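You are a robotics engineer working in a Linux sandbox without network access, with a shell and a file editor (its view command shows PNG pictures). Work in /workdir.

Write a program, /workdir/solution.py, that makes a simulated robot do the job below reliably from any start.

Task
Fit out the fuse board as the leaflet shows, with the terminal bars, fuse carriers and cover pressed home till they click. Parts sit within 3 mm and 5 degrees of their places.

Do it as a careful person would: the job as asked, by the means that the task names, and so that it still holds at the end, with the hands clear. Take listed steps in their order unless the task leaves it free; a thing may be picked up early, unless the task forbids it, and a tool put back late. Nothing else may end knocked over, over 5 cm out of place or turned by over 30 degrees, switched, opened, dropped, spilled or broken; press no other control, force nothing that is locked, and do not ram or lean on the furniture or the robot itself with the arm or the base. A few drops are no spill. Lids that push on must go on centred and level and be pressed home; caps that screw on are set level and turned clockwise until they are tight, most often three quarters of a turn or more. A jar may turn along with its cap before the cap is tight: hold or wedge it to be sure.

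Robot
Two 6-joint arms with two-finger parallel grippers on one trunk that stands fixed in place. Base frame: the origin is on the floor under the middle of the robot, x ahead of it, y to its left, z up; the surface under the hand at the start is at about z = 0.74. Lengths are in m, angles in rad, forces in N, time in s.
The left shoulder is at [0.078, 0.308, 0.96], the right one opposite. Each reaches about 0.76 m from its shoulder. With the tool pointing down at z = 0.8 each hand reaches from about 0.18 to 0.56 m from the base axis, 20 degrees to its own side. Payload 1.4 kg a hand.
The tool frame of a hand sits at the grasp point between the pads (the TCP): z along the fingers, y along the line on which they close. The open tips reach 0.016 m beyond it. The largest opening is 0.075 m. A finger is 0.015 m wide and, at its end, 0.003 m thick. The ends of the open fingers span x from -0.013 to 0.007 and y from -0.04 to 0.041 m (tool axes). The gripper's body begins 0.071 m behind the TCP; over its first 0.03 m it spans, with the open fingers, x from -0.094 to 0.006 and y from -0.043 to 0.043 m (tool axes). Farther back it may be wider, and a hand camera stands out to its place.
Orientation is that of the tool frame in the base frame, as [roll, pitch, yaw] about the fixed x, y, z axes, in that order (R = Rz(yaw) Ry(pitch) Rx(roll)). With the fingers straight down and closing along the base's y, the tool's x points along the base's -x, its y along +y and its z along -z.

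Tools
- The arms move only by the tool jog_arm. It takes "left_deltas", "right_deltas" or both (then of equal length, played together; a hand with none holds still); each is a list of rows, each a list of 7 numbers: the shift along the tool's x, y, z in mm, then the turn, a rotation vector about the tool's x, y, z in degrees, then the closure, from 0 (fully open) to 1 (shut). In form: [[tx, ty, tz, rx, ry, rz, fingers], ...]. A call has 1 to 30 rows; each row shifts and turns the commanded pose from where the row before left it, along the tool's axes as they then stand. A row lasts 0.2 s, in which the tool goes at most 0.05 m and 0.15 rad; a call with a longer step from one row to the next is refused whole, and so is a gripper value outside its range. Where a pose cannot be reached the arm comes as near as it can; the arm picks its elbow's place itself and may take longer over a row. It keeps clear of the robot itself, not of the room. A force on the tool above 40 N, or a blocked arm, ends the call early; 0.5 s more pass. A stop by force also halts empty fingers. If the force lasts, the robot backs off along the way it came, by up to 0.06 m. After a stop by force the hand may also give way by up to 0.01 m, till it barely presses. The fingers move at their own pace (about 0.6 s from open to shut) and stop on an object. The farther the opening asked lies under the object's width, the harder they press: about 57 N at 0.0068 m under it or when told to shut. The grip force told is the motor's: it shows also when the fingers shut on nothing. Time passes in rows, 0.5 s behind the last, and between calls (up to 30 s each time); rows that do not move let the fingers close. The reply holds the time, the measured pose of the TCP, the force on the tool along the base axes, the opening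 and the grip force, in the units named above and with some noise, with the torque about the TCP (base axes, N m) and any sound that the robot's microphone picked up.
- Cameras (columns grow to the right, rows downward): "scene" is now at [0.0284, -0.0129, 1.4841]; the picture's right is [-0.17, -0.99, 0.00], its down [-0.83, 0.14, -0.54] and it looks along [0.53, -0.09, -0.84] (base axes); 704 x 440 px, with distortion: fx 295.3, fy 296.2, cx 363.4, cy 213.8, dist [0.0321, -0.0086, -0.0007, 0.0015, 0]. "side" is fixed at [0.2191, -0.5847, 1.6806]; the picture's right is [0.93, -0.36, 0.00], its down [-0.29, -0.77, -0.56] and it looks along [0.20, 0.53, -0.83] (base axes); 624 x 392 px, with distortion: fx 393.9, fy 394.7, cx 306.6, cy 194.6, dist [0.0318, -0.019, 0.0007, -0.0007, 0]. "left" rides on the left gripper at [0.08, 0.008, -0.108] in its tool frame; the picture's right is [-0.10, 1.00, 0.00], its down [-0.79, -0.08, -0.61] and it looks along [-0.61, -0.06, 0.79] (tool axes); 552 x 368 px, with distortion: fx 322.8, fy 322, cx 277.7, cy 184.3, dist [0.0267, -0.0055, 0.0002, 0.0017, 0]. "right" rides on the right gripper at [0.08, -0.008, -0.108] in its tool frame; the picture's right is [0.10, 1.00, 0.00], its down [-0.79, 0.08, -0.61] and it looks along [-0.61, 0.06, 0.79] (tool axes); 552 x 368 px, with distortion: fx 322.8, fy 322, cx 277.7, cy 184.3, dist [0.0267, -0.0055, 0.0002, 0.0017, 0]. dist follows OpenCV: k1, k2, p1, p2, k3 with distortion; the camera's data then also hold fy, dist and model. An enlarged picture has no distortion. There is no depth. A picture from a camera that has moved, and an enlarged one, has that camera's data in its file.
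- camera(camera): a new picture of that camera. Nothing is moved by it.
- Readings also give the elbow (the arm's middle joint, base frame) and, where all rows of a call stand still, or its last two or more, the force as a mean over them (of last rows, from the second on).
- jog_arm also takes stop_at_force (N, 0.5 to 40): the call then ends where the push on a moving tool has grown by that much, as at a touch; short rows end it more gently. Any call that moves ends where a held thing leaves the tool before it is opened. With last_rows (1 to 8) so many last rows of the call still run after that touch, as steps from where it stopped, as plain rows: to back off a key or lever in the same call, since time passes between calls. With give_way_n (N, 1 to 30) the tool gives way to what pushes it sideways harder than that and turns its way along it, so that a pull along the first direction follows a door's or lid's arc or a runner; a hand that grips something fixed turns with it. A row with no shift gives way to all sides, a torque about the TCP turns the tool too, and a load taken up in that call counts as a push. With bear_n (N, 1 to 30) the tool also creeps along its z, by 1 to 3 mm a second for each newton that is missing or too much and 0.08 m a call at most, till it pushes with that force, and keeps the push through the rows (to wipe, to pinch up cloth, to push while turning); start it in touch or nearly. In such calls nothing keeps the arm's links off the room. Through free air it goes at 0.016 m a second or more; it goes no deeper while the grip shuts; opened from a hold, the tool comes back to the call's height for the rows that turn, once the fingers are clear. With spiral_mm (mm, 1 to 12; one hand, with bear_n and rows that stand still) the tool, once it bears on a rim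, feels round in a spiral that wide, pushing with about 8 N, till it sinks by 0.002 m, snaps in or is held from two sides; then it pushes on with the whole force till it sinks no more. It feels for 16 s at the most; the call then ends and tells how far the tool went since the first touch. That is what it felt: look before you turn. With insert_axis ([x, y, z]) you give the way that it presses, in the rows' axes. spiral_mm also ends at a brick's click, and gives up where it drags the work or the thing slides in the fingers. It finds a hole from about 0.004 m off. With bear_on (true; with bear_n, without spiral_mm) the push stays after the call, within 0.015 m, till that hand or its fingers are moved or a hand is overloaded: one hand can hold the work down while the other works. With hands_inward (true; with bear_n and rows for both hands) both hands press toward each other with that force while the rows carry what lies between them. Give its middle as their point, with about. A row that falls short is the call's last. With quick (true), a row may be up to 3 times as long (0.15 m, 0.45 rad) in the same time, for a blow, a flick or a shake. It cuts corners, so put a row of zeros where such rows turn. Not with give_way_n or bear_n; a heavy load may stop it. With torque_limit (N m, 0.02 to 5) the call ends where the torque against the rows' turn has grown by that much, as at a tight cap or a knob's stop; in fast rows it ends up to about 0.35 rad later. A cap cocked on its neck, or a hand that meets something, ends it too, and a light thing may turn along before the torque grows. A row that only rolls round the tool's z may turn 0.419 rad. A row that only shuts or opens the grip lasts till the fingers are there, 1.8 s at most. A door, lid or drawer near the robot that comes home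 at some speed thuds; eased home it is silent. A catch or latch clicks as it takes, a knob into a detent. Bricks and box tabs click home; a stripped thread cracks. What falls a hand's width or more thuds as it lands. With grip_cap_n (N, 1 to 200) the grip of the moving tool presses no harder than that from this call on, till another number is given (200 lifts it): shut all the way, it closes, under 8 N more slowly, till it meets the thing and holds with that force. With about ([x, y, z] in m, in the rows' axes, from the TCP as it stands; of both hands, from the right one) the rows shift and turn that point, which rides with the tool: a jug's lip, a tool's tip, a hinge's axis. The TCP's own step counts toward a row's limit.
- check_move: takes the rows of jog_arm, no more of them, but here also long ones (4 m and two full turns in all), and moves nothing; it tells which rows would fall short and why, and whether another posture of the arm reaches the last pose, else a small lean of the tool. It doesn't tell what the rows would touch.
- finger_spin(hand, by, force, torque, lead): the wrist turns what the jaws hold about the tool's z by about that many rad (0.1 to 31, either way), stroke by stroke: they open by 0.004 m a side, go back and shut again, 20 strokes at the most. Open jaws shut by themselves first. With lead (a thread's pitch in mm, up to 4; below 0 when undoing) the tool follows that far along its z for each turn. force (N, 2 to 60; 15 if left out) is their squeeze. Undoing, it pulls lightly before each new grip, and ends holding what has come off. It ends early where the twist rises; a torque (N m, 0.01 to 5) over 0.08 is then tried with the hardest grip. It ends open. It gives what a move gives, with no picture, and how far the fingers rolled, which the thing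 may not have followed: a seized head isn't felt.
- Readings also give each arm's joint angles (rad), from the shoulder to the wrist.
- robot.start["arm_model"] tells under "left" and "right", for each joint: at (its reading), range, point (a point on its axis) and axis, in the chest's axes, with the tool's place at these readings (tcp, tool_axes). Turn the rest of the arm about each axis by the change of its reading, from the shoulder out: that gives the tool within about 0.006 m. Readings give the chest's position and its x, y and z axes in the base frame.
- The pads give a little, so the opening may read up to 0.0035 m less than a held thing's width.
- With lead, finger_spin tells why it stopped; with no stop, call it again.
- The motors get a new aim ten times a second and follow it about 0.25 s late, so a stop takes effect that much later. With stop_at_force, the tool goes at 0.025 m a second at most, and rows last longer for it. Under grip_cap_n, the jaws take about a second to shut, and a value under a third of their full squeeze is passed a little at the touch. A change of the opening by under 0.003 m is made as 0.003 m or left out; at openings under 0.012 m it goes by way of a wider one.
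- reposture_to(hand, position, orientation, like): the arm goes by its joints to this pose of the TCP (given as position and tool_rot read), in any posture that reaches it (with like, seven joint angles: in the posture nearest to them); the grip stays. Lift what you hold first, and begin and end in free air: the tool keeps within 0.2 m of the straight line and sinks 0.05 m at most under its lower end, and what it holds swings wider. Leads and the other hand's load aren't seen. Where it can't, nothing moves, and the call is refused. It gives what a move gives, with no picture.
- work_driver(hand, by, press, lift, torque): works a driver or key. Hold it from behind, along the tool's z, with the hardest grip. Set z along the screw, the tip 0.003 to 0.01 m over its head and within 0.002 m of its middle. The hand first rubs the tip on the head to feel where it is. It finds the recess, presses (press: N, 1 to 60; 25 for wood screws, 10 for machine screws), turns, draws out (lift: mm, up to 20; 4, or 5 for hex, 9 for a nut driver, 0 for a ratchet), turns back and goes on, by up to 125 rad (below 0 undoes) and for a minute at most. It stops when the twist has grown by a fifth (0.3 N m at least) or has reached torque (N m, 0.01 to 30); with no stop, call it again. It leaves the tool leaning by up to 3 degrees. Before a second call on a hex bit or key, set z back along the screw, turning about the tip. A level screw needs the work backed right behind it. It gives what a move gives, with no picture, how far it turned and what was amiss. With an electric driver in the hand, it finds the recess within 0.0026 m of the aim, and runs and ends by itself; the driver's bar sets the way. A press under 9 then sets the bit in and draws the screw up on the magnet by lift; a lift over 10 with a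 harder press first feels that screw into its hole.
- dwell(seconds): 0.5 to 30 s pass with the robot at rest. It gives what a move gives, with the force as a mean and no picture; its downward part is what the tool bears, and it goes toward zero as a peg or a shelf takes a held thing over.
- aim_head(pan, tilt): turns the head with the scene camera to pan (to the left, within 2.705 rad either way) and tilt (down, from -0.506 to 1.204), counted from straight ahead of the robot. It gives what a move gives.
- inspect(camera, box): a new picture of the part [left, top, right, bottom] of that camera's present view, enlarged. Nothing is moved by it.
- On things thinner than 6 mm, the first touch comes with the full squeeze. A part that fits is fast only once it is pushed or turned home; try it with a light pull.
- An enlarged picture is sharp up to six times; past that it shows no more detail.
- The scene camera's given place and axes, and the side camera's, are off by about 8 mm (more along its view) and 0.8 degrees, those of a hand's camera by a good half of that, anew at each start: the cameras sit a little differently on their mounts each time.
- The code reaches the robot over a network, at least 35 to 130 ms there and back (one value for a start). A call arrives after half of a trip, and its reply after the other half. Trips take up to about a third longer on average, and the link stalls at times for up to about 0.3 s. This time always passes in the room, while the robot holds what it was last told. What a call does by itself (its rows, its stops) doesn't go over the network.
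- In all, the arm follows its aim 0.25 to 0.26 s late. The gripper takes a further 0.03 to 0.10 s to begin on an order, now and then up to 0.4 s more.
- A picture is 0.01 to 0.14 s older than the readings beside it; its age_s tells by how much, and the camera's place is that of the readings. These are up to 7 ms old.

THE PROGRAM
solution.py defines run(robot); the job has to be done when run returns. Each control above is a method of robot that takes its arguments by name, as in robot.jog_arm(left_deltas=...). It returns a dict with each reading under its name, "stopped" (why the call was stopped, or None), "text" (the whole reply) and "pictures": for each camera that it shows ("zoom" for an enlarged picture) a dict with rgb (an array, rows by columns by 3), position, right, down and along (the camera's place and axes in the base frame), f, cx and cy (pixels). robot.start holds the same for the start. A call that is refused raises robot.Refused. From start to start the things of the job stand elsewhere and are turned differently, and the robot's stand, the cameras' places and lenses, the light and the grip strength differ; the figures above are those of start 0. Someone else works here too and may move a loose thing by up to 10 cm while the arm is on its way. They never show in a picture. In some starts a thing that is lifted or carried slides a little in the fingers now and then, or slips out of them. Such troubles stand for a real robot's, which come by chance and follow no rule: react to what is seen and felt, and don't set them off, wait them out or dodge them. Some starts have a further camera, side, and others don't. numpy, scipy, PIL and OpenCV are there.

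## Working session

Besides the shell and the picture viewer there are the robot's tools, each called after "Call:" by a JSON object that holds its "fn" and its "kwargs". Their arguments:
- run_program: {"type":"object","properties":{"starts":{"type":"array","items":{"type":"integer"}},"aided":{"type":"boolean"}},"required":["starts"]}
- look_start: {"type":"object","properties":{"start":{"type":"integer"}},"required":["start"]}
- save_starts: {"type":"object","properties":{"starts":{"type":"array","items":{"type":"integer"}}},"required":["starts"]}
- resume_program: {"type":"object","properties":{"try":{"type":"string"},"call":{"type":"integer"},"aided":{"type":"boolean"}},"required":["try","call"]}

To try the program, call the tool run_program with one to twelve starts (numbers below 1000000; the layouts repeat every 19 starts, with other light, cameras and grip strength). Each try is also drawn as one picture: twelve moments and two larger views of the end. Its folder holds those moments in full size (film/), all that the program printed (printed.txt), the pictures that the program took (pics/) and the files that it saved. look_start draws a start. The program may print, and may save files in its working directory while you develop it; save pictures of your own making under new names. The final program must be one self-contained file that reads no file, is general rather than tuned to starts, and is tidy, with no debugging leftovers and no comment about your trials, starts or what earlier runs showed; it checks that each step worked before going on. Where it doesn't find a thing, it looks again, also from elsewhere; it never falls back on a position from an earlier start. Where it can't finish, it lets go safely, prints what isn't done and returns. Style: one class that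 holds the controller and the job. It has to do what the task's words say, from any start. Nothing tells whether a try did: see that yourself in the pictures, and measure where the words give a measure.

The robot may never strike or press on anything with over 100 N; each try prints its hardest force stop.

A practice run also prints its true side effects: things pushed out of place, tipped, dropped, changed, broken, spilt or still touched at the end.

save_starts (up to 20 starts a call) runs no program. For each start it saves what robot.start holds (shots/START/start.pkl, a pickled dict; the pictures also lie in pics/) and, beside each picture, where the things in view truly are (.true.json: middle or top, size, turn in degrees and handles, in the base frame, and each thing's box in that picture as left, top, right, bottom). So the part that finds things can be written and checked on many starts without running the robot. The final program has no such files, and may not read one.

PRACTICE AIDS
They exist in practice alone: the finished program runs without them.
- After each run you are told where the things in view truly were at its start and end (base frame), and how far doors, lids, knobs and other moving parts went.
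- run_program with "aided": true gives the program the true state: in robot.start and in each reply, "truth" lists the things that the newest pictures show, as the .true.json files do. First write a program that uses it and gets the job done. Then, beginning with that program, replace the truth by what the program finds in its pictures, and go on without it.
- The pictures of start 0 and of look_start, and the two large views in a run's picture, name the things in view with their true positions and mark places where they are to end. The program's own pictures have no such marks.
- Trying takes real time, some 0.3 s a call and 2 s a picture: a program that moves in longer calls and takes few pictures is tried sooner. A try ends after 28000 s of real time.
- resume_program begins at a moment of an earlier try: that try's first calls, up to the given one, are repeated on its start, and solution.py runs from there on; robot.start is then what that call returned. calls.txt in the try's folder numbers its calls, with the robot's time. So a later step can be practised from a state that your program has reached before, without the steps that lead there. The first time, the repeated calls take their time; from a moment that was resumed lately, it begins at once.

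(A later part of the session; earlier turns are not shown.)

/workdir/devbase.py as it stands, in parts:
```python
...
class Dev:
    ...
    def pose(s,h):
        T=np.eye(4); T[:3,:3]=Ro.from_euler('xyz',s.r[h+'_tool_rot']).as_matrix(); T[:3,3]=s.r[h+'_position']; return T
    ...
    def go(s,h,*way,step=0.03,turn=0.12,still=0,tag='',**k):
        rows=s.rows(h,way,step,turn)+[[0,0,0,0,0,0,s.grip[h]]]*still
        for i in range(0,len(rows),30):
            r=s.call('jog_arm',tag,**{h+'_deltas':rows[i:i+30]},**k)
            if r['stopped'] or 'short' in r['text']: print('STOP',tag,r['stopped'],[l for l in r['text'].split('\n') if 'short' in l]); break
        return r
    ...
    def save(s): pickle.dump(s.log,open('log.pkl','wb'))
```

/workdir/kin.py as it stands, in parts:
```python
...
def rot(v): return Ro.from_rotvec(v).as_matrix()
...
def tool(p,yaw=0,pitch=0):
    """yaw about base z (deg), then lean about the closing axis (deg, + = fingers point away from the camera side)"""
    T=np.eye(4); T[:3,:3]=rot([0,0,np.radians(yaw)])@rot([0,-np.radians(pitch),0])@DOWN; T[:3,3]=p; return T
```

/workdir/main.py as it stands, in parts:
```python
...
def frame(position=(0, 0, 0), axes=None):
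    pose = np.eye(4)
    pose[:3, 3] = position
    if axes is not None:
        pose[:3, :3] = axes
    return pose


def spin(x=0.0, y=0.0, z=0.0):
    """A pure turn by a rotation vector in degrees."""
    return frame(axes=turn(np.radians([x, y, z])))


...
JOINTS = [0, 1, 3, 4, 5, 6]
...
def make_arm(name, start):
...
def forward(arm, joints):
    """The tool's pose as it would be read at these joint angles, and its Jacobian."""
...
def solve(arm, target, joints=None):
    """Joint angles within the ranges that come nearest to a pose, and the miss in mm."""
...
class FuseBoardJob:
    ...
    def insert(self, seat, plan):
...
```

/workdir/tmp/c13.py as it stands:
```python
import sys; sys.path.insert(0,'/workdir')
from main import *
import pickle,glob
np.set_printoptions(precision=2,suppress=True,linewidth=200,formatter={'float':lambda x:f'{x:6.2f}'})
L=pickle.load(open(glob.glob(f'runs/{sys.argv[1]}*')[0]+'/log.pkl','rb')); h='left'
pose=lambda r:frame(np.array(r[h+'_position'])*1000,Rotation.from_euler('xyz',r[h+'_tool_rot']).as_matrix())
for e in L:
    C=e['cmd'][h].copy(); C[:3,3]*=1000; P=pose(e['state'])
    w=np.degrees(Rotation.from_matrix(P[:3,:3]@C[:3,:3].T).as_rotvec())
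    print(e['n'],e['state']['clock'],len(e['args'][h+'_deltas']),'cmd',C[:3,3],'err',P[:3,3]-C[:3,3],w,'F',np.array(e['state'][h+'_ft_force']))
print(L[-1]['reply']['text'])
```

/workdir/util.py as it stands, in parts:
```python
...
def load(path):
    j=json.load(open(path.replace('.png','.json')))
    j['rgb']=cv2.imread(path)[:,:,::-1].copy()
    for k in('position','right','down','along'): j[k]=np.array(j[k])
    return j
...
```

```bash
cd /workdir && cat kin.py | head -60; cat > exp.py <<'EOF'
def run(robot):
    d=Dev(robot); np.set_printoptions(precision=1,suppress=True,linewidth=200,formatter={'float':lambda x:f'{x:5.1f}'})
    h='left'; d.grip[h]=.7
    def err(): return (d.pose(h)[:3,3]-d.cmd[h][:3,3])*1000
    def up(T,dz,dx=0,dy=0): T=T.copy(); T[:3,3]+=np.array([dx,dy,dz])/1000; return T
    base=tool([.52,.08,.86],0,18); far=tool([.45,.22,.90],0,18)
    def trial(name,fn,reps=2):
        d.go(h,far); d.go(h,base); out=[err()]
        for i in range(reps): fn(); out.append(err())
        print(f'{name:14s}',*out)
    for amp in (.05,.3):
        for n in (2,6,20):
            trial(f'z{amp} x{n}',lambda:d.go(h,*[up(base,amp*(k%2==0)) for k in range(n)]),3)
    def roll(a): T=base.copy(); T[:3,:3]=T[:3,:3]@rot(np.radians([0,0,a])); return T
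    for n in (2,6,20): trial(f'roll.5 x{n}',lambda:d.go(h,*[roll(.5*(k%2==0)) for k in range(n)]),3)
    for n in (2,20): trial(f'z.3+still x{n}',lambda:d.go(h,up(base,.3),base,still=n),3)
    # descents
    for name,calls,n in (('1x2',6,1),('3x.67',6,3),('10x.2',6,10),('12x1',1,12),('30x.4',1,30),('2x 15x.4',2,15)):
        for rep in range(2):
            d.go(h,far); d.go(h,up(base,12))
            for i in range(3): d.go(h,*[up(base,12+.3*(k%2==0)) for k in range(6)])
            out=[err()]
            for i in range(calls): d.go(h,up(base,12-12*(i+1)/calls),step=.012/calls/n+1e-7); out.append(err())
            print(f'{name:14s}',*out)
    d.save()
EOF
cat kin.py devbase.py exp.py > solution.py
```

```text
import numpy as np, pickle
from scipy.spatial.transform import Rotation as Ro
from scipy.optimize import least_squares
IDX=[0,1,3,4,5,6]
def rot(v): return Ro.from_rotvec(v).as_matrix()
class Kin:
    def __init__(s,start,h):
        m=start['arm_model'][h]
        s.at=np.array(m['at'])[IDX]; s.rng=np.array(m['range'])[IDX]
        c=np.array(start['chest position'])
        s.pt=np.array(m['point'])[IDX]+c; s.ax=np.array(m['axis'])[IDX]; s.ax/=np.linalg.norm(s.ax,axis=1)[:,None]
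        s.T0=np.eye(4); s.T0[:3,:3]=Ro.from_matrix(np.array(m['tool_axes']).T).as_matrix(); s.T0[:3,3]=np.array(m['tcp'])+c
    def fk(s,q,jac=False):
        R=np.eye(3); t=np.zeros(3); P=[];A=[]
        for i in range(6):
            p=R@s.pt[i]+t; a=R@s.ax[i]; P.append(p);A.append(a)
            Ri=rot(a*(q[i]-s.at[i])); R=Ri@R; t=Ri@(t-p)+p
        T=np.eye(4); T[:3,:3]=R@s.T0[:3,:3]; T[:3,3]=R@s.T0[:3,3]+t
        if not jac: return T
        P=np.array(P);A=np.array(A)
        return T,np.vstack([np.cross(A,T[:3,3]-P).T,A.T]),P
    def ik(s,T,q=None,margin=0.0,it=40):
        if q is None:
            q=np.array([0,1.0,1.2,0.5,1.57,0.]); d=T[:3,3]-s.pt[0]
            q[0]=np.arctan2(d[1],d[0])*np.sign(s.ax[0][2])
        q=q.copy()
        for _ in range(it):
            F,J,_=s.fk(q,True)
            e=np.r_[T[:3,3]-F[:3,3],Ro.from_matrix(T[:3,:3]@F[:3,:3].T).as_rotvec()*0.2]
            if np.linalg.norm(e)<1e-5: break
            J=J.copy(); J[3:]*=0.2
            dq=np.linalg.solve(J.T@J+1e-4*np.eye(6),J.T@e)
            dq*=min(1,0.4/np.abs(dq).max())
            q=np.clip(q+dq,s.rng[:,0]+margin,s.rng[:,1]-margin)
        return q,np.linalg.norm(e)
DOWN=np.diag([-1.,1,-1])
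def tool(p,yaw=0,pitch=0):
    """yaw about base z (deg), then lean about the closing axis (deg, + = fingers point away from the camera side)"""
    T=np.eye(4); T[:3,:3]=rot([0,0,np.radians(yaw)])@rot([0,-np.radians(pitch),0])@DOWN; T[:3,3]=p; return T
```

Call:
{"fn": "run_program", "kwargs": {"starts": [0]}}

```text
start 0: the program ran to its end; ended at 318 s after 159 calls; force stops 0; side effects: none; picture: runs/014_start0/film.png
truly, at the start (base frame, m): green fuse shield middle [0.379, 0.273, 0.747], turned -100.0 degrees; red fuse shield middle [0.566, 0.333, 0.747], turned -104.0 degrees; white fuse shield middle [0.483, 0.4, 0.747], turned -65.0 degrees; blue fuse shield middle [0.379, 0.107, 0.747], turned -64.0 degrees; red fuse shield middle [0.527, 0.279, 0.747], turned -93.0 degrees; yellow fuse shield middle [0.382, 0.206, 0.747], turned -78.0 degrees; white fuse shield middle [0.483, 0.35, 0.747], turned -84.0 degrees; blue fuse shield middle [0.524, 0.22, 0.747], turned -96.0 degrees; green fuse carrier middle [0.429, -0.437, 0.767], turned -77.0 degrees; red fuse carrier middle [0.394, -0.285, 0.767], turned -77.0 degrees; white fuse carrier middle [0.484, -0.318, 0.767], turned -77.0 degrees; blue fuse carrier middle [0.418, -0.387, 0.767], turned -77.0 degrees; red fuse carrier middle [0.507, -0.419, 0.767], turned -77.0 degrees; yellow fuse carrier middle [0.472, -0.267, 0.767], turned -77.0 degrees; white fuse carrier middle [0.406, -0.336, 0.767], turned -77.0 degrees; blue fuse carrier middle [0.496, -0.369, 0.767], turned -77.0 degrees
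truly, at the end (base frame, m): green fuse shield middle [0.379, 0.273, 0.747], turned -100.0 degrees; red fuse shield middle [0.566, 0.333, 0.747], turned -104.0 degrees; white fuse shield middle [0.483, 0.4, 0.747], turned -65.0 degrees; blue fuse shield middle [0.379, 0.107, 0.747], turned -64.0 degrees; red fuse shield middle [0.527, 0.279, 0.747], turned -93.0 degrees; yellow fuse shield middle [0.382, 0.206, 0.747], turned -78.0 degrees; white fuse shield middle [0.483, 0.35, 0.747], turned -84.0 degrees; blue fuse shield middle [0.524, 0.22, 0.747], turned -96.0 degrees; green fuse carrier middle [0.429, -0.437, 0.767], turned -77.0 degrees; red fuse carrier middle [0.394, -0.285, 0.767], turned -77.0 degrees; white fuse carrier middle [0.484, -0.318, 0.767], turned -77.0 degrees; blue fuse carrier middle [0.418, -0.387, 0.767], turned -77.0 degrees; red fuse carrier middle [0.507, -0.419, 0.767], turned -77.0 degrees; yellow fuse carrier middle [0.472, -0.267, 0.767], turned -77.0 degrees; white fuse carrier middle [0.406, -0.336, 0.767], turned -77.0 degrees; blue fuse carrier middle [0.496, -0.369, 0.767], turned -77.0 degrees
z0.05 x2       [ -2.5   2.2   0.8] [ -2.4   1.4   1.3] [ -2.4   1.4   1.3] [ -2.4   1.4   1.3]
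z0.05 x6       [ -1.1  -0.1   4.9] [ -0.9  -0.7   5.0] [ -0.9  -0.7   5.0] [ -0.8  -0.7   5.0]
z0.05 x20      [ -0.4   1.5   0.0] [  0.0   1.4   0.8] [  0.1   1.3   0.8] [  0.2   1.3   0.8]
z0.3 x2        [ -2.9   0.0   2.8] [ -2.3  -1.0   2.6] [  0.2  -0.3   1.9] [ -0.3  -0.6   1.9]
z0.3 x6        [ -4.0   1.4   0.4] [ -0.8   0.0   1.5] [  0.4  -0.6   1.5] [  0.0  -0.8   1.1]
z0.3 x20       [ -1.6   1.8   0.5] [  0.2  -0.3   2.1] [ -0.3   0.5   0.7] [ -0.5   0.0   0.7]
roll.5 x2      [ -0.6   1.5   0.2] [  0.3   0.9   0.6] [  0.2   0.7   0.7] [  0.2   0.7   0.7]
roll.5 x6      [  0.7   1.8  -0.5] [  0.7   0.8   0.6] [  0.3   0.9   0.6] [ -0.1  -0.1   0.4]
roll.5 x20     [  0.8   2.9   0.3] [ -0.7   0.2   0.5] [ -0.2   0.6   0.1] [  0.0   0.1   1.1]
z.3+still x2   [ -1.1   1.0   0.9] [  0.3   0.0   0.8] [  0.5  -0.1   1.9] [ -0.1   0.3   2.1]
z.3+still x20  [ -1.0   1.6   3.1] [  0.4  -0.1   3.2] [  0.3  -0.2   3.1] [  0.3  -0.2   2.9]
1x2            [  0.4   1.3   1.5] [  0.5   1.4   2.6] [  0.5   0.8   3.1] [  0.9   0.5   3.4] [  0.9   0.3   3.7] [  0.3   0.7   2.5] [ -0.7   0.8   1.8]
1x2            [  0.9   0.7   1.1] [  1.4  -0.1   2.8] [  0.3   0.5   1.6] [  0.6   0.7   2.7] [  0.9   0.5   3.4] [  1.1   0.1   4.4] [  0.4   0.2   3.4]
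3x.67          [  1.2   0.5   1.6] [  1.4   0.5   3.4] [  2.1   0.1   4.3] [  1.8   0.3   3.9] [  2.1  -0.3   4.7] [  1.4   0.4   3.9] [  2.1  -0.4   3.9]
3x.67          [  1.8   0.7   1.5] [  2.1   0.0   3.2] [  1.1   0.5   1.9] [  2.0   0.3   3.9] [  1.9   0.9   3.2] [  0.4   0.4   1.0] [  0.9   0.8   2.3]
10x.2          [  2.8   0.5   3.0] [  1.7   0.5   1.8] [  1.6   0.4   1.9] [  0.4   1.2  -0.7] [  0.7   0.2   0.2] [  0.3   0.2   0.4] [  0.3  -0.2   0.1]
10x.2          [  0.9   0.4   2.4] [  0.3   0.7   2.3] [  0.3   0.6   2.1] [ -0.7   1.4  -0.4] [ -0.9   0.7   0.8] [ -2.6   1.0  -1.7] [ -1.4   0.8   0.2]
12x1           [ -0.4   0.0   1.3] [ -0.1  -0.6   2.5]
12x1           [ -1.3   1.7  -3.9] [  0.4   0.9   1.2]
30x.4          [  0.3  -0.2   0.8] [  1.0  -0.3   3.2]
30x.4          [  1.8   0.4  -0.6] [  2.4   0.6   0.6]
2x 15x.4       [  3.6  -0.4   1.2] [  3.8  -0.4   2.5] [  4.0  -0.1   2.0]
2x 15x.4       [  4.6   0.2   0.1] [  4.1   0.6  -0.9] [  4.5  -0.2   0.4]
```

```bash
cd /workdir && python3 tmp/c13.py 014 | head -159 | tail -112 | cut -c1-150 | sed 's/  */ /g'
```

```text
48 103.6 4 cmd [520.00 80.00 860.00] err [ 0.30 0.00 0.80] [ -0.20 -0.39 -0.38] F [ -3.90 1.90 -0.30]
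49 105.0 4 cmd [520.00 80.00 860.00] err [ 0.50 -0.10 1.90] [ -0.20 -0.39 -0.38] F [ -4.10 1.80 0.00]
50 106.3 4 cmd [520.00 80.00 860.00] err [ -0.10 0.30 2.10] [ -0.30 -0.22 -0.07] F [ -3.90 2.10 -0.70]
51 108.1 6 cmd [450.00 220.00 900.00] err [ 1.50 0.60 -2.70] [ 0.09 0.30 0.23] F [ 6.20 -1.50 0.50]
52 109.8 6 cmd [520.00 80.00 860.00] err [ -1.00 1.60 3.10] [ -0.41 -0.11 0.07] F [ -8.00 4.20 -2.40]
53 114.8 22 cmd [520.00 80.00 860.00] err [ 0.40 -0.10 3.20] [ -0.47 -0.22 -0.06] F [ -2.90 3.00 -0.50]
54 119.8 22 cmd [520.00 80.00 860.00] err [ 0.30 -0.20 3.10] [ -0.47 -0.22 -0.06] F [ -1.60 0.30 1.00]
55 124.7 22 cmd [520.00 80.00 860.00] err [ 0.30 -0.20 2.90] [ -0.47 -0.22 -0.06] F [ -1.00 0.60 -0.40]
56 126.5 6 cmd [450.00 220.00 900.00] err [ 2.20 -0.40 -0.40] [ 0.09 0.30 0.23] F [ 5.70 -2.10 2.00]
57 128.3 6 cmd [520.00 80.00 872.00] err [ -0.10 2.20 2.20] [ -0.36 -0.11 0.09] F [ -8.60 5.50 -2.00]
58 130.0 6 cmd [520.00 80.00 872.00] err [ 1.00 0.50 3.40] [ -0.47 -0.11 -0.06] F [ -0.20 -0.40 1.40]
59 131.8 6 cmd [520.00 80.00 872.00] err [ 0.70 1.20 2.40] [ -0.41 0.01 -0.04] F [ -0.40 -0.70 -0.20]
60 133.6 6 cmd [520.00 80.00 872.00] err [ 0.40 1.30 1.50] [ -0.41 0.12 0.01] F [ -0.40 -0.10 -0.20]
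61 134.3 1 cmd [520.00 80.00 870.00] err [ 0.50 1.40 2.60] [ -0.41 0.12 0.01] F [ -0.30 0.70 -0.40]
62 135.1 1 cmd [520.00 80.00 868.00] err [ 0.50 0.80 3.10] [ -0.41 0.12 0.01] F [ -2.80 1.30 0.70]
63 135.8 1 cmd [520.00 80.00 866.00] err [ 0.90 0.50 3.40] [ -0.47 -0.11 -0.06] F [ 8.20 -4.40 1.30]
64 136.6 1 cmd [520.00 80.00 864.00] err [ 0.90 0.30 3.70] [ -0.47 -0.11 -0.06] F [ 8.20 -3.20 1.90]
65 137.4 1 cmd [520.00 80.00 862.00] err [ 0.30 0.70 2.50] [ -0.36 0.12 -0.03] F [ 9.40 -4.00 0.70]
66 138.1 1 cmd [520.00 80.00 860.00] err [ -0.70 0.80 1.80] [ -0.31 0.18 -0.01] F [ 1.40 0.30 1.40]
67 139.9 6 cmd [450.00 220.00 900.00] err [ 2.20 3.60 -2.60] [ 0.09 0.30 0.23] F [ 3.80 -1.00 0.90]
68 141.6 6 cmd [520.00 80.00 872.00] err [ 0.90 1.50 -2.20] [ -0.36 -0.11 0.09] F [ -9.70 4.50 -1.40]
69 143.4 6 cmd [520.00 80.00 872.00] err [ 1.40 0.60 0.30] [ -0.41 0.01 -0.04] F [ -2.00 0.20 0.50]
70 145.2 6 cmd [520.00 80.00 872.00] err [ 0.90 1.00 0.70] [ -0.36 0.12 -0.03] F [ -1.90 1.70 -1.00]
71 146.9 6 cmd [520.00 80.00 872.00] err [ 0.90 0.70 1.10] [ -0.36 0.12 0.09] F [ -0.30 0.30 0.50]
72 147.7 1 cmd [520.00 80.00 870.00] err [ 1.40 -0.10 2.80] [ -0.47 -0.11 -0.00] F [ -4.30 0.90 -0.50]
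73 148.5 1 cmd [520.00 80.00 868.00] err [ 0.30 0.50 1.60] [ -0.36 0.12 0.09] F [ 0.80 -1.50 0.30]
74 149.2 1 cmd [520.00 80.00 866.00] err [ 0.60 0.70 2.70] [ -0.41 0.01 0.07] F [ 4.50 -1.80 1.70]
75 150.0 1 cmd [520.00 80.00 864.00] err [ 0.90 0.50 3.40] [ -0.47 0.01 0.05] F [ 2.30 -0.70 1.20]
76 150.7 1 cmd [520.00 80.00 862.00] err [ 1.10 0.10 4.40] [ -0.47 -0.11 0.05] F [ 0.00 -0.60 1.90]
77 151.5 1 cmd [520.00 80.00 860.00] err [ 0.40 0.20 3.40] [ -0.41 0.07 0.07] F [ 0.40 -0.80 0.80]
78 153.3 6 cmd [450.00 220.00 900.00] err [ 1.60 -1.60 -3.20] [ 0.09 0.30 0.23] F [ 5.00 -1.60 0.80]
79 155.0 6 cmd [520.00 80.00 872.00] err [ 0.20 1.90 1.20] [ -0.41 -0.11 -0.04] F [ -9.00 4.80 -1.60]
80 156.8 6 cmd [520.00 80.00 872.00] err [ 1.40 0.50 1.90] [ -0.47 -0.11 -0.06] F [ -3.00 2.30 -0.50]
81 158.6 6 cmd [520.00 80.00 872.00] err [ 1.50 0.30 3.00] [ -0.47 -0.11 -0.06] F [ -3.60 1.60 0.10]
82 160.3 6 cmd [520.00 80.00 872.00] err [ 1.20 0.50 1.60] [ -0.36 0.01 -0.03] F [ 3.00 -0.70 1.20]
83 161.5 3 cmd [520.00 80.00 870.00] err [ 1.40 0.50 3.40] [ -0.36 0.01 -0.03] F [ 0.10 0.10 0.40]
84 162.6 3 cmd [520.00 80.00 868.00] err [ 2.10 0.10 4.30] [ -0.47 -0.11 -0.06] F [ -0.40 -0.40 1.50]
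85 163.8 3 cmd [520.00 80.00 866.00] err [ 1.80 0.30 3.90] [ -0.36 0.01 -0.03] F [ 2.00 0.20 0.70]
86 165.1 3 cmd [520.00 80.00 864.00] err [ 2.10 -0.30 4.70] [ -0.47 -0.11 -0.06] F [ 6.50 -2.30 1.10]
87 166.2 3 cmd [520.00 80.00 862.00] err [ 1.40 0.40 3.90] [ -0.25 0.18 0.01] F [ -2.80 0.90 -0.80]
88 167.4 3 cmd [520.00 80.00 860.00] err [ 2.10 -0.40 3.90] [ -0.36 0.01 -0.03] F [ -1.10 0.70 1.40]
89 169.2 6 cmd [450.00 220.00 900.00] err [ 1.10 -1.10 0.70] [ 0.09 0.41 0.35] F [ 3.90 -1.30 0.30]
90 170.9 6 cmd [520.00 80.00 872.00] err [ 1.60 2.70 3.30] [ -0.36 0.01 0.09] F [ -9.40 5.10 -1.50]
91 172.7 6 cmd [520.00 80.00 872.00] err [ 2.80 0.90 3.50] [ -0.47 -0.11 -0.06] F [ -3.00 1.50 -0.10]
92 174.5 6 cmd [520.00 80.00 872.00] err [ 1.90 0.90 1.10] [ -0.36 0.18 -0.02] F [ -8.80 4.10 -0.80]
93 176.3 6 cmd [520.00 80.00 872.00] err [ 1.80 0.70 1.50] [ -0.36 0.18 -0.02] F [ 0.20 0.00 -0.40]
94 177.5 3 cmd [520.00 80.00 870.00] err [ 2.10 0.00 3.20] [ -0.47 0.07 0.05] F [ 1.80 0.30 -0.20]
95 178.6 3 cmd [520.00 80.00 868.00] err [ 1.10 0.50 1.90] [ -0.31 0.30 -0.01] F [ -1.50 0.10 -0.70]
96 179.8 3 cmd [520.00 80.00 866.00] err [ 2.00 0.30 3.90] [ -0.41 0.12 0.07] F [ 0.40 -1.00 -0.20]
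97 180.9 3 cmd [520.00 80.00 864.00] err [ 1.90 0.90 3.20] [ -0.41 0.18 0.07] F [ 1.70 -1.30 -0.10]
98 182.1 3 cmd [520.00 80.00 862.00] err [ 0.40 0.40 1.00] [ -0.25 0.41 0.01] F [ 3.70 -1.90 2.60]
99 183.3 3 cmd [520.00 80.00 860.00] err [ 0.90 0.80 2.30] [ -0.25 0.30 0.01] F [ 4.70 -1.90 1.20]
100 185.1 6 cmd [450.00 220.00 900.00] err [ 4.20 0.40 0.30] [ 0.09 0.41 0.23] F [ 3.90 -1.00 0.30]
101 186.8 6 cmd [520.00 80.00 872.00] err [ 1.70 3.50 2.00] [ -0.36 -0.11 0.09] F [-10.00 4.10 -1.80]
102 188.6 6 cmd [520.00 80.00 872.00] err [ 3.20 1.50 2.90] [ -0.47 -0.11 0.05] F [ -0.90 0.50 0.00]
103 190.3 6 cmd [520.00 80.00 872.00] err [ 2.20 0.80 3.60] [ -0.47 0.01 0.05] F [ 3.20 -2.00 0.70]
104 192.1 6 cmd [520.00 80.00 872.00] err [ 2.80 0.50 3.00] [ -0.47 0.01 0.05] F [ -5.20 3.30 -0.70]
105 194.7 10 cmd [520.00 80.00 870.00] err [ 1.70 0.50 1.80] [ -0.36 0.18 0.09] F [ 1.30 -0.30 0.30]
106 197.2 10 cmd [520.00 80.00 868.00] err [ 1.60 0.40 1.90] [ -0.41 0.29 0.07] F [ -2.40 1.80 0.00]
107 199.8 10 cmd [520.00 80.00 866.00] err [ 0.40 1.20 -0.70] [ -0.25 0.52 0.01] F [ -5.20 1.50 -0.60]
108 202.3 10 cmd [520.00 80.00 864.00] err [ 0.70 0.20 0.20] [ -0.31 0.30 -0.01] F [ -6.60 4.00 -0.90]
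109 204.9 10 cmd [520.00 80.00 862.00] err [ 0.30 0.20 0.40] [ -0.31 0.41 -0.01] F [ 2.90 -1.90 0.40]
110 207.5 10 cmd [520.00 80.00 860.00] err [ 0.30 -0.20 0.10] [ -0.31 0.30 -0.01] F [ 3.10 -1.30 1.20]
111 209.2 6 cmd [450.00 220.00 900.00] err [ 0.70 2.10 -0.40] [ 0.09 0.41 0.23] F [ 7.20 -1.30 0.90]
112 211.0 6 cmd [520.00 80.00 872.00] err [ -0.10 1.20 2.40] [ -0.36 0.01 -0.03] F [-10.40 5.30 -1.50]
113 212.8 6 cmd [520.00 80.00 872.00] err [ 1.50 0.90 2.30] [ -0.47 -0.11 0.05] F [ 0.30 -0.50 0.60]
114 214.5 6 cmd [520.00 80.00 872.00] err [ 1.00 0.50 2.40] [ -0.36 0.01 0.09] F [ -3.40 1.30 -1.10]
115 216.3 6 cmd [520.00 80.00 872.00] err [ 0.90 0.40 2.40] [ -0.36 0.01 -0.03] F [ 0.90 -0.70 0.30]
116 218.8 10 cmd [520.00 80.00 870.00] err [ 0.30 0.70 2.30] [ -0.36 0.12 -0.03] F [ 0.90 -1.10 0.60]
117 221.4 10 cmd [520.00 80.00 868.00] err [ 0.30 0.60 2.10] [ -0.36 0.12 -0.03] F [ 1.00 -0.30 2.00]
118 224.0 10 cmd [520.00 80.00 866.00] err [ -0.70 1.40 -0.40] [ -0.31 0.41 -0.01] F [ 0.50 0.40 -0.40]
119 226.5 10 cmd [520.00 80.00 864.00] err [ -0.90 0.70 0.80] [ -0.31 0.30 -0.01] F [ 1.10 -0.50 0.20]
120 229.1 10 cmd [520.00 80.00 862.00] err [ -2.60 1.00 -1.70] [ -0.20 0.58 0.03] F [ 2.80 -0.80 0.80]
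121 231.7 10 cmd [520.00 80.00 860.00] err [ -1.40 0.80 0.20] [ -0.25 0.30 0.13] F [ -0.20 1.40 0.20]
122 233.4 6 cmd [450.00 220.00 900.00] err [ 1.20 0.80 -0.10] [ 0.09 0.30 0.23] F [ 4.40 0.10 0.20]
123 235.2 6 cmd [520.00 80.00 872.00] err [ -1.80 1.30 1.60] [ -0.41 0.01 -0.04] F [-10.00 4.80 -1.30]
124 236.9 6 cmd [520.00 80.00 872.00] err [ -0.10 0.30 1.60] [ -0.47 -0.22 -0.06] F [ 3.20 -0.60 1.20]
125 238.7 6 cmd [520.00 80.00 872.00] err [ -0.20 0.40 1.30] [ -0.47 -0.11 0.05] F [ 1.00 -0.50 -0.20]
126 240.5 6 cmd [520.00 80.00 872.00] err [ -0.40 0.00 1.30] [ -0.47 0.01 0.05] F [ 0.70 0.50 -0.40]
127 243.4 12 cmd [520.00 80.00 860.00] err [ -0.10 -0.60 2.50] [ -0.47 0.01 0.05] F [ 3.10 -1.20 0.60]
128 245.2 6 cmd [450.00 220.00 900.00] err [ 2.00 0.30 -3.10] [ 0.09 0.41 0.23] F [ 4.70 -1.70 0.20]
129 247.1 6 cmd [520.00 80.00 872.00] err [ 1.00 0.90 0.40] [ -0.41 0.01 -0.04] F [-10.50 5.80 -1.60]
130 248.8 6 cmd [520.00 80.00 872.00] err [ -0.30 1.70 -3.80] [ -0.09 0.58 -0.05] F [ 3.10 -1.90 1.40]
131 250.6 6 cmd [520.00 80.00 872.00] err [ -1.50 1.40 -4.20] [ -0.09 0.70 0.06] F [ 2.50 -0.30 -0.20]
132 252.3 6 cmd [520.00 80.00 872.00] err [ -1.30 1.70 -3.90] [ -0.09 0.70 0.06] F [ 2.00 0.00 -1.50]
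133 255.3 12 cmd [520.00 80.00 860.00] err [ 0.40 0.90 1.20] [ -0.41 0.18 0.07] F [ 1.50 -1.40 1.00]
134 257.1 6 cmd [450.00 220.00 900.00] err [ 0.70 3.00 -0.20] [ 0.09 0.30 0.23] F [ 5.30 -1.70 0.30]
135 258.8 6 cmd [520.00 80.00 872.00] err [ -1.20 -0.20 0.50] [ -0.36 -0.11 0.09] F [ -9.20 4.50 -1.50]
136 260.6 6 cmd [520.00 80.00 872.00] err [ 0.30 -0.40 1.00] [ -0.36 0.01 0.09] F [ -2.60 1.80 -0.90]
137 262.4 6 cmd [520.00 80.00 872.00] err [ 0.10 -0.30 -0.10] [ -0.36 0.01 0.09] F [ -0.40 0.60 -0.10]
138 264.1 6 cmd [520.00 80.00 872.00] err [ 0.30 -0.20 0.80] [ -0.36 0.01 0.09] F [ 1.20 -0.40 0.60]
139 270.7 30 cmd [520.00 80.00 860.00] err [ 1.00 -0.30 3.20] [ -0.36 -0.11 0.09] F [ -1.30 0.80 -0.10]
140 272.4 6 cmd [450.00 220.00 900.00] err [ 2.00 0.40 -2.60] [ 0.09 0.30 0.23] F [ -1.60 -0.10 -0.90]
141 274.2 6 cmd [520.00 80.00 872.00] err [ 2.30 1.70 -1.40] [ -0.36 -0.05 -0.03] F [ -9.60 5.30 -1.50]
142 276.0 6 cmd [520.00 80.00 872.00] err [ 3.10 0.40 0.70] [ -0.47 -0.11 -0.06] F [ 0.10 -0.40 0.70]
143 277.7 6 cmd [520.00 80.00 872.00] err [ 2.80 0.80 0.30] [ -0.36 0.01 0.03] F [ -1.40 1.10 0.10]
144 279.5 6 cmd [520.00 80.00 872.00] err [ 1.80 0.40 -0.60] [ -0.36 0.18 -0.02] F [ 2.30 -1.40 1.30]
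145 286.1 30 cmd [520.00 80.00 860.00] err [ 2.40 0.60 0.60] [ -0.47 -0.05 0.17] F [ 7.50 -4.30 0.70]
146 287.8 6 cmd [450.00 220.00 900.00] err [ 5.50 0.10 -5.40] [ 0.09 0.41 0.23] F [ 5.90 -1.70 0.90]
147 289.6 6 cmd [520.00 80.00 872.00] err [ 0.40 0.80 -0.40] [ -0.36 0.01 -0.03] F [-11.00 6.10 -1.70]
148 291.3 6 cmd [520.00 80.00 872.00] err [ 3.40 -0.30 0.50] [ -0.47 -0.11 0.05] F [ -0.20 -0.10 1.10]
149 293.1 6 cmd [520.00 80.00 872.00] err [ 3.30 -0.40 0.40] [ -0.47 0.01 -0.06] F [ -3.10 1.80 0.40]
150 294.9 6 cmd [520.00 80.00 872.00] err [ 3.60 -0.40 1.20] [ -0.47 -0.11 0.05] F [ -0.40 0.40 0.30]
151 298.4 15 cmd [520.00 80.00 866.00] err [ 3.80 -0.40 2.50] [ -0.47 -0.11 0.05] F [ 0.40 -0.30 1.10]
152 302.0 15 cmd [520.00 80.00 860.00] err [ 4.00 -0.10 2.00] [ -0.47 -0.11 0.05] F [ 0.00 0.10 1.30]
153 303.8 6 cmd [450.00 220.00 900.00] err [ 5.00 -0.60 -1.70] [ 0.09 0.30 0.23] F [ 5.10 -3.00 1.20]
154 305.5 6 cmd [520.00 80.00 872.00] err [ 3.30 1.20 0.90] [ -0.41 0.01 0.07] F [ -8.80 5.40 -0.50]
155 307.3 6 cmd [520.00 80.00 872.00] err [ 4.70 0.10 0.00] [ -0.52 -0.11 -0.08] F [ -3.00 1.60 -0.80]
156 309.0 6 cmd [520.00 80.00 872.00] err [ 4.60 0.00 0.00] [ -0.52 -0.11 -0.08] F [ -1.70 0.30 0.10]
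157 310.8 6 cmd [520.00 80.00 872.00] err [ 4.60 0.20 0.10] [ -0.52 -0.11 0.04] F [ -4.60 2.10 -0.10]
158 314.5 15 cmd [520.00 80.00 866.00] err [ 4.10 0.60 -0.90] [ -0.36 0.24 0.09] F [-10.30 5.70 -1.60]
159 318.0 15 cmd [520.00 80.00 860.00] err [ 4.50 -0.20 0.40] [ -0.36 0.12 -0.03] F [ -2.90 2.50 0.00]
```

```bash
cd /workdir && cat > tmp/c14.py <<'EOF'
import sys; sys.path.insert(0,'/workdir')
from main import *
import pickle,glob
np.set_printoptions(precision=2,suppress=True,linewidth=200,formatter={'float':lambda x:f'{x:5.2f}'})
L=pickle.load(open(glob.glob(f'runs/{sys.argv[1]}*')[0]+'/log.pkl','rb')); h='left'
st=pickle.load(open('shots/0/start.pkl','rb')); arm=make_arm(h,st)
pose=lambda r:frame(np.array(r[h+'_position'])*1000,Rotation.from_euler('xyz',r[h+'_tool_rot']).as_matrix())
for e in L[int(sys.argv[2])-1:int(sys.argv[3])]:
    r=e['state']; C=e['cmd'][h].copy(); C[:3,3]*=1000; P=pose(r)
    q=solve(arm,P,np.array(r[h+'_joint angles'])[JOINTS])[0]; qc=solve(arm,C,q)[0]
    J=forward(arm,q)[1]; J[:3]/=1000
    tau=J.T@np.r_[r[h+'_ft_force'],r[h+'_wrist_torque']]
    print(e['n'],len(e['args'][h+'_deltas']),'%.0f'%C[2,3],'q-qc',np.degrees(q-qc),'tau',tau)
print(np.degrees(q))
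EOF
python3 tmp/c14.py 014 1 20; python3 tmp/c14.py 014 100 159
```

```text
1 10 900 q-qc [-0.02  0.11 -0.27  0.52 -0.28  0.02] tau [ 0.13 -0.95 -1.92 -1.16 -0.04  0.05]
2 6 860 q-qc [-0.22 -1.25  2.12 -1.04 -0.40 -0.20] tau [-0.72  1.64  3.21  2.64  0.19 -0.26]
3 2 860 q-qc [-0.12 -1.26  2.04 -1.05 -0.34 -0.18] tau [ 0.47  0.78  1.46  1.17 -0.18 -0.11]
4 2 860 q-qc [-0.12 -1.26  2.04 -1.05 -0.34 -0.18] tau [-0.20  0.92  1.56  1.23  0.05 -0.11]
5 2 860 q-qc [-0.12 -1.26  2.04 -1.05 -0.34 -0.18] tau [ 0.09  0.71  1.23  0.97 -0.05 -0.07]
6 6 900 q-qc [ 0.07  0.51 -0.08  0.02  0.17  0.18] tau [ 0.01 -0.50 -1.59 -1.17 -0.01  0.10]
7 6 860 q-qc [-0.05 -0.63  0.04  0.43 -0.35 -0.04] tau [-0.29  2.25  3.74  2.94  0.07 -0.25]
8 6 860 q-qc [ 0.02 -0.62  0.03  0.34 -0.30 -0.04] tau [-0.14  0.45  0.93  0.80  0.07 -0.08]
9 6 860 q-qc [ 0.02 -0.62  0.03  0.34 -0.30 -0.04] tau [ 0.05  0.63  1.07  0.83 -0.04 -0.08]
10 6 860 q-qc [ 0.01 -0.60 -0.02  0.36 -0.30 -0.04] tau [ 0.13  0.95  1.21  0.83 -0.06 -0.11]
11 6 900 q-qc [ 0.13  0.76 -0.67  0.37  0.19  0.24] tau [ 0.00 -0.24 -1.34 -1.06  0.02  0.10]
12 6 860 q-qc [-0.23 -0.52  0.96 -0.61 -0.39 -0.33] tau [-0.20  1.47  3.33  2.93  0.03 -0.29]
13 20 860 q-qc [-0.24 -0.58  0.91 -0.63 -0.39 -0.36] tau [-0.10  0.59  1.09  0.89 -0.00 -0.09]
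14 20 860 q-qc [-0.24 -0.54  0.83 -0.59 -0.39 -0.35] tau [ 0.18  0.36  0.84  0.72 -0.06 -0.07]
15 20 860 q-qc [-0.24 -0.51  0.78 -0.57 -0.39 -0.36] tau [ 0.42  0.80  1.15  0.83 -0.17 -0.06]
16 6 900 q-qc [-0.17  0.74  0.06 -0.37  0.10 -0.05] tau [-0.17 -0.69 -1.83 -1.22  0.10  0.10]
17 6 860 q-qc [ 0.07 -1.04  1.27 -0.32 -0.21  0.08] tau [-0.10  1.45  2.84  2.37 -0.00 -0.22]
18 2 860 q-qc [ 0.10 -0.79  0.86 -0.22 -0.32  0.06] tau [ 0.21  0.18  0.90  0.93 -0.08 -0.11]
19 2 860 q-qc [-0.07 -0.29  0.12 -0.09 -0.29 -0.02] tau [ 0.15  0.93  1.75  1.44 -0.09 -0.11]
20 2 860 q-qc [-0.00 -0.19 -0.08  0.16 -0.25 -0.04] tau [-0.11  2.09  3.61  2.87 -0.00 -0.20]
[26.04 52.19 55.51 55.92 97.55 24.89]
100 6 900 q-qc [-0.18  1.22 -1.86  1.06  0.02  0.05] tau [ 0.00 -0.34 -1.28 -0.97  0.02  0.11]
101 6 872 q-qc [-0.54 -0.39  0.29 -0.20 -0.39 -0.36] tau [ 0.30  1.77  3.16  2.63 -0.16 -0.19]
102 6 872 q-qc [-0.44  0.30 -1.17  0.54 -0.47 -0.27] tau [-0.01  0.09  0.26  0.25 -0.05 -0.03]
103 6 872 q-qc [-0.34  0.24 -1.24  0.78 -0.49 -0.15] tau [ 0.22 -0.59 -1.05 -0.86 -0.10  0.09]
104 6 872 q-qc [-0.34  0.48 -1.55  0.85 -0.49 -0.15] tau [-0.36  0.85  1.68  1.49  0.10 -0.16]
105 10 870 q-qc [-0.27  0.44 -1.21  0.77 -0.44 -0.06] tau [-0.14 -0.21 -0.36 -0.27  0.01  0.01]
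106 10 868 q-qc [-0.29  0.52 -1.41  0.96 -0.54 -0.07] tau [-0.30  0.27  0.74  0.72  0.09 -0.08]
107 10 866 q-qc [-0.30  0.46 -0.73  0.61 -0.52 -0.15] tau [ 0.46  0.80  1.53  1.31 -0.20 -0.06]
108 10 864 q-qc [-0.19  0.35 -0.71  0.48 -0.44 -0.08] tau [-0.30  1.13  2.17  1.84  0.11 -0.26]
109 10 862 q-qc [-0.19  0.37 -0.80  0.66 -0.49 -0.06] tau [ 0.28 -0.54 -1.01 -0.85 -0.15  0.06]
110 10 860 q-qc [-0.13  0.29 -0.57  0.41 -0.43 -0.02] tau [-0.07 -0.90 -1.19 -0.83  0.03  0.04]
111 6 900 q-qc [-0.32  0.44 -0.59  0.56 -0.02 -0.08] tau [-0.10 -0.76 -2.44 -1.77  0.07  0.09]
112 6 872 q-qc [-0.23 -0.46  0.30 -0.01 -0.39 -0.16] tau [-0.06  1.69  3.29  2.83 -0.00 -0.32]
113 6 872 q-qc [-0.29 -0.13 -0.25  0.07 -0.43 -0.13] tau [ 0.17 -0.34 -0.29 -0.14 -0.06  0.01]
114 6 872 q-qc [-0.21 -0.00 -0.53  0.38 -0.35 -0.03] tau [ 0.18  0.85  1.20  0.91 -0.09 -0.08]
115 6 872 q-qc [-0.20 -0.03 -0.48  0.34 -0.38 -0.12] tau [ 0.13 -0.23 -0.35 -0.27 -0.09  0.03]
116 10 870 q-qc [-0.22 -0.11 -0.32  0.37 -0.43 -0.13] tau [ 0.29 -0.37 -0.45 -0.29 -0.14  0.08]
117 10 868 q-qc [-0.21 -0.10 -0.30  0.33 -0.43 -0.12] tau [-0.05 -0.99 -0.74 -0.22  0.04 -0.03]
118 10 866 q-qc [-0.26 -0.09  0.21  0.09 -0.51 -0.14] tau [-0.26  0.17  0.04 -0.06  0.09 -0.05]
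119 10 864 q-qc [-0.17 -0.20  0.17  0.16 -0.44 -0.05] tau [-0.01 -0.19 -0.35 -0.28 -0.03  0.03]
120 10 862 q-qc [-0.12 -0.26  0.81 -0.11 -0.44  0.03] tau [-0.25 -0.61 -0.91 -0.66  0.05  0.04]
121 10 860 q-qc [-0.13 -0.31  0.49 -0.02 -0.34  0.09] tau [-0.60 -0.00  0.17  0.20  0.21 -0.07]
122 6 900 q-qc [-0.14  0.49 -0.71  0.53  0.05  0.09] tau [-0.40 -0.33 -1.35 -1.04  0.18  0.00]
123 6 872 q-qc [-0.17 -1.01  1.48 -0.67 -0.42 -0.10] tau [ 0.05  1.53  3.10  2.67 -0.05 -0.25]
124 6 872 q-qc [-0.14 -0.67  0.91 -0.65 -0.37 -0.10] tau [-0.40 -0.87 -1.14 -0.81  0.11  0.01]
125 6 872 q-qc [-0.16 -0.56  0.76 -0.50 -0.39  0.00] tau [ 0.02  0.00 -0.22 -0.26 -0.03  0.02]
126 6 872 q-qc [-0.12 -0.42  0.48 -0.26 -0.43  0.05] tau [-0.35  0.13 -0.02 -0.11  0.09 -0.04]
127 12 860 q-qc [-0.08 -0.26 -0.07  0.15 -0.41  0.10] tau [-0.09 -0.54 -0.95 -0.75 -0.01  0.02]
128 6 900 q-qc [-0.10  0.94 -0.67  0.15  0.04  0.13] tau [ 0.24 -0.33 -1.51 -1.15 -0.07  0.11]
129 6 872 q-qc [-0.27 -0.09  0.09 -0.20 -0.45 -0.20] tau [-0.31  1.77  3.38  2.89  0.06 -0.29]
130 6 872 q-qc [-0.27  0.38  0.11 -0.04 -0.41 -0.22] tau [ 0.25 -1.00 -1.29 -0.90 -0.09  0.04]
131 6 872 q-qc [-0.20  0.23  0.47 -0.11 -0.41 -0.03] tau [-0.42 -0.09 -0.52 -0.55  0.10  0.03]
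132 6 872 q-qc [-0.24  0.23  0.39 -0.04 -0.42 -0.06] tau [-0.42  0.57 -0.03 -0.39  0.12 -0.02]
133 12 860 q-qc [-0.27 -0.07 -0.16  0.20 -0.49 -0.06] tau [ 0.31 -0.64 -0.75 -0.46 -0.10  0.07]
134 6 900 q-qc [-0.44  0.29 -0.41  0.41 -0.04 -0.20] tau [ 0.16 -0.41 -1.72 -1.31 -0.08  0.16]
135 6 872 q-qc [-0.01 -0.69  1.17 -0.71 -0.24  0.15] tau [ 0.02  1.53  2.91  2.43 -0.01 -0.24]
136 6 872 q-qc [-0.08 -0.07 -0.09  0.02 -0.31  0.10] tau [-0.22  0.66  0.98  0.73  0.05 -0.10]
137 6 872 q-qc [-0.08 -0.13  0.27 -0.28 -0.31  0.10] tau [-0.15  0.12  0.20  0.17 -0.01 -0.05]
138 6 872 q-qc [-0.10 -0.10  0.01 -0.05 -0.32  0.08] tau [-0.06 -0.38 -0.46 -0.30  0.01 -0.00]
139 30 860 q-qc [-0.11 -0.08 -0.56  0.40 -0.27  0.06] tau [-0.04  0.23  0.45  0.40 -0.01 -0.07]
140 6 900 q-qc [-0.10  0.81 -0.58  0.09  0.06  0.12] tau [ 0.08  0.42  0.70  0.38 -0.01  0.08]
141 6 872 q-qc [-0.39  0.16  0.04 -0.45 -0.41 -0.32] tau [-0.29  1.64  3.09  2.62  0.11 -0.28]
142 6 872 q-qc [-0.32  0.44 -0.94  0.16 -0.47 -0.27] tau [ 0.19 -0.35 -0.24 -0.06 -0.08 -0.01]
143 6 872 q-qc [-0.33  0.52 -1.00  0.31 -0.40 -0.20] tau [-0.20  0.12  0.42  0.43  0.03 -0.04]
144 6 872 q-qc [-0.27  0.50 -0.78  0.26 -0.47 -0.17] tau [ 0.16 -0.86 -1.02 -0.67 -0.06  0.05]
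145 30 860 q-qc [-0.32  0.27 -0.60  0.08 -0.42 -0.03] tau [ 0.34 -1.11 -2.35 -2.02 -0.13  0.18]
146 6 900 q-qc [-0.17  1.80 -1.37 -0.01  0.02  0.06] tau [ 0.11 -0.69 -2.07 -1.46 -0.00  0.14]
147 6 872 q-qc [-0.21 -0.22  0.50 -0.45 -0.38 -0.14] tau [-0.36  1.87  3.56  3.02  0.10 -0.28]
148 6 872 q-qc [-0.27  0.66 -1.29  0.32 -0.42 -0.10] tau [ 0.10 -0.50 -0.25  0.03 -0.08  0.00]
149 6 872 q-qc [-0.27  0.79 -1.51  0.50 -0.50 -0.20] tau [-0.16  0.09  0.75  0.83  0.03 -0.06]
150 6 872 q-qc [-0.27  0.73 -1.58  0.54 -0.42 -0.10] tau [-0.13 -0.09  0.06  0.13  0.05  0.01]
151 15 866 q-qc [-0.28  0.75 -1.91  0.85 -0.42 -0.11] tau [ 0.08 -0.56 -0.40 -0.12 -0.03 -0.02]
152 15 860 q-qc [-0.32  0.74 -1.78  0.72 -0.43 -0.15] tau [-0.02 -0.62 -0.34 -0.01 -0.02 -0.03]
153 6 900 q-qc [-0.05  1.43 -1.69  0.57  0.08  0.17] tau [ 0.73 -0.74 -1.96 -1.33 -0.27  0.16]
154 6 872 q-qc [-0.41  0.57 -1.24  0.46 -0.46 -0.23] tau [-0.53  1.08  2.62  2.45  0.17 -0.27]
155 6 872 q-qc [-0.39  0.96 -1.73  0.40 -0.54 -0.33] tau [-0.07  0.69  1.06  0.84  0.01 -0.08]
156 6 872 q-qc [-0.37  0.95 -1.70  0.39 -0.54 -0.32] tau [ 0.24  0.08  0.36  0.38 -0.12 -0.01]
157 6 872 q-qc [-0.39  0.92 -1.68  0.41 -0.51 -0.22] tau [ 0.03  0.45  1.23  1.18 -0.01 -0.08]
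158 15 866 q-qc [-0.41  1.25 -2.10  0.88 -0.50 -0.19] tau [-0.40  1.84  3.35  2.84  0.11 -0.22]
159 15 860 q-qc [-0.33  1.29 -2.46  1.09 -0.46 -0.24] tau [-0.50  0.43  1.00  0.96  0.17 -0.14]
[25.71 53.67 53.12 56.85 97.34 24.69]
```

```bash
cd /workdir && cat > tmp/c15.py <<'EOF'
import sys; sys.path.insert(0,'/workdir')
from main import *
import pickle,glob
np.set_printoptions(precision=2,suppress=True,linewidth=200,formatter={'float':lambda x:f'{x:5.1f}'})
st=pickle.load(open('shots/0/start.pkl','rb')); h='left'
pose=lambda r:frame(np.array(r[h+'_position'])*1000,Rotation.from_euler('xyz',r[h+'_tool_rot']).as_matrix())
for run in ('013','014'):
  L=pickle.load(open(glob.glob(f'runs/{run}*')[0]+'/log.pkl','rb'))
  for dt,dr in ((6,6),(1,6),(1,1),(1,2),(2,2),(6,1)):
    C=pose(st); E=[]
    for e in L:
        for row in e['args'][h+'_deltas']: C=C@frame(np.round(row[:3],dt))@spin(*np.round(row[3:6],dr))
        P=pose(e['state']); E.append(np.r_[P[:3,3]-C[:3,3],np.degrees(Rotation.from_matrix(P[:3,:3]@C[:3,:3].T).as_rotvec())*10])
    E=np.array(E); small=np.array([np.abs(np.array(e['args'][h+'_deltas'])[:,:3]).max()<5 for e in L])
    print(run,dt,dr,'mean',E[small].mean(0),'sd',np.round(E[small].std(0)*10))
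EOF
python3 tmp/c15.py; tail -3 runs/014_start0/calls.txt
```

```text
013 6 6 mean [ -0.1   0.4  -0.3  -1.7   0.5   0.5] sd [  5.0   5.0  11.0  10.0  10.0  19.0]
013 1 6 mean [  0.2   0.7  -0.2  -1.7   0.5   0.5] sd [  5.0   5.0  11.0  10.0  10.0  19.0]
013 1 1 mean [  0.6   0.2   2.0  -8.0  -6.2  -2.4] sd [  6.0   5.0  11.0  20.0  18.0  37.0]
013 1 2 mean [  0.2   0.8  -0.3  -1.1   0.6   0.9] sd [  5.0   5.0  11.0  11.0  10.0  18.0]
013 2 2 mean [ -0.0   0.4  -0.4  -1.1   0.6   0.9] sd [  5.0   5.0  11.0  11.0  10.0  18.0]
013 6 1 mean [  0.3  -0.1   1.9  -8.0  -6.2  -2.4] sd [  5.0   6.0  11.0  20.0  18.0  37.0]
014 6 6 mean [  0.8   0.4   1.6  -3.6   0.3  -0.4] sd [ 15.0   6.0  17.0  11.0  21.0  11.0]
014 1 6 mean [  0.2   0.1   1.4  -3.6   0.3  -0.4] sd [  7.0   6.0  15.0  11.0  21.0  11.0]
014 1 1 mean [ -0.6  -0.5   1.9  -7.4   4.3  -1.3] sd [  7.0   6.0  15.0  11.0  21.0  12.0]
014 1 2 mean [  0.1   0.1   1.3  -3.4   0.3  -0.7] sd [  7.0   6.0  15.0  11.0  21.0  11.0]
014 2 2 mean [  0.9   0.3   1.4  -3.4   0.3  -0.7] sd [ 16.0   6.0  18.0  11.0  21.0  11.0]
014 6 1 mean [ -0.0  -0.3   2.2  -7.4   4.3  -1.3] sd [ 15.0   6.0  17.0  11.0  21.0  12.0]
157 310.8 s jog_arm
158 314.5 s jog_arm
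159 318.0 s jog_arm
```

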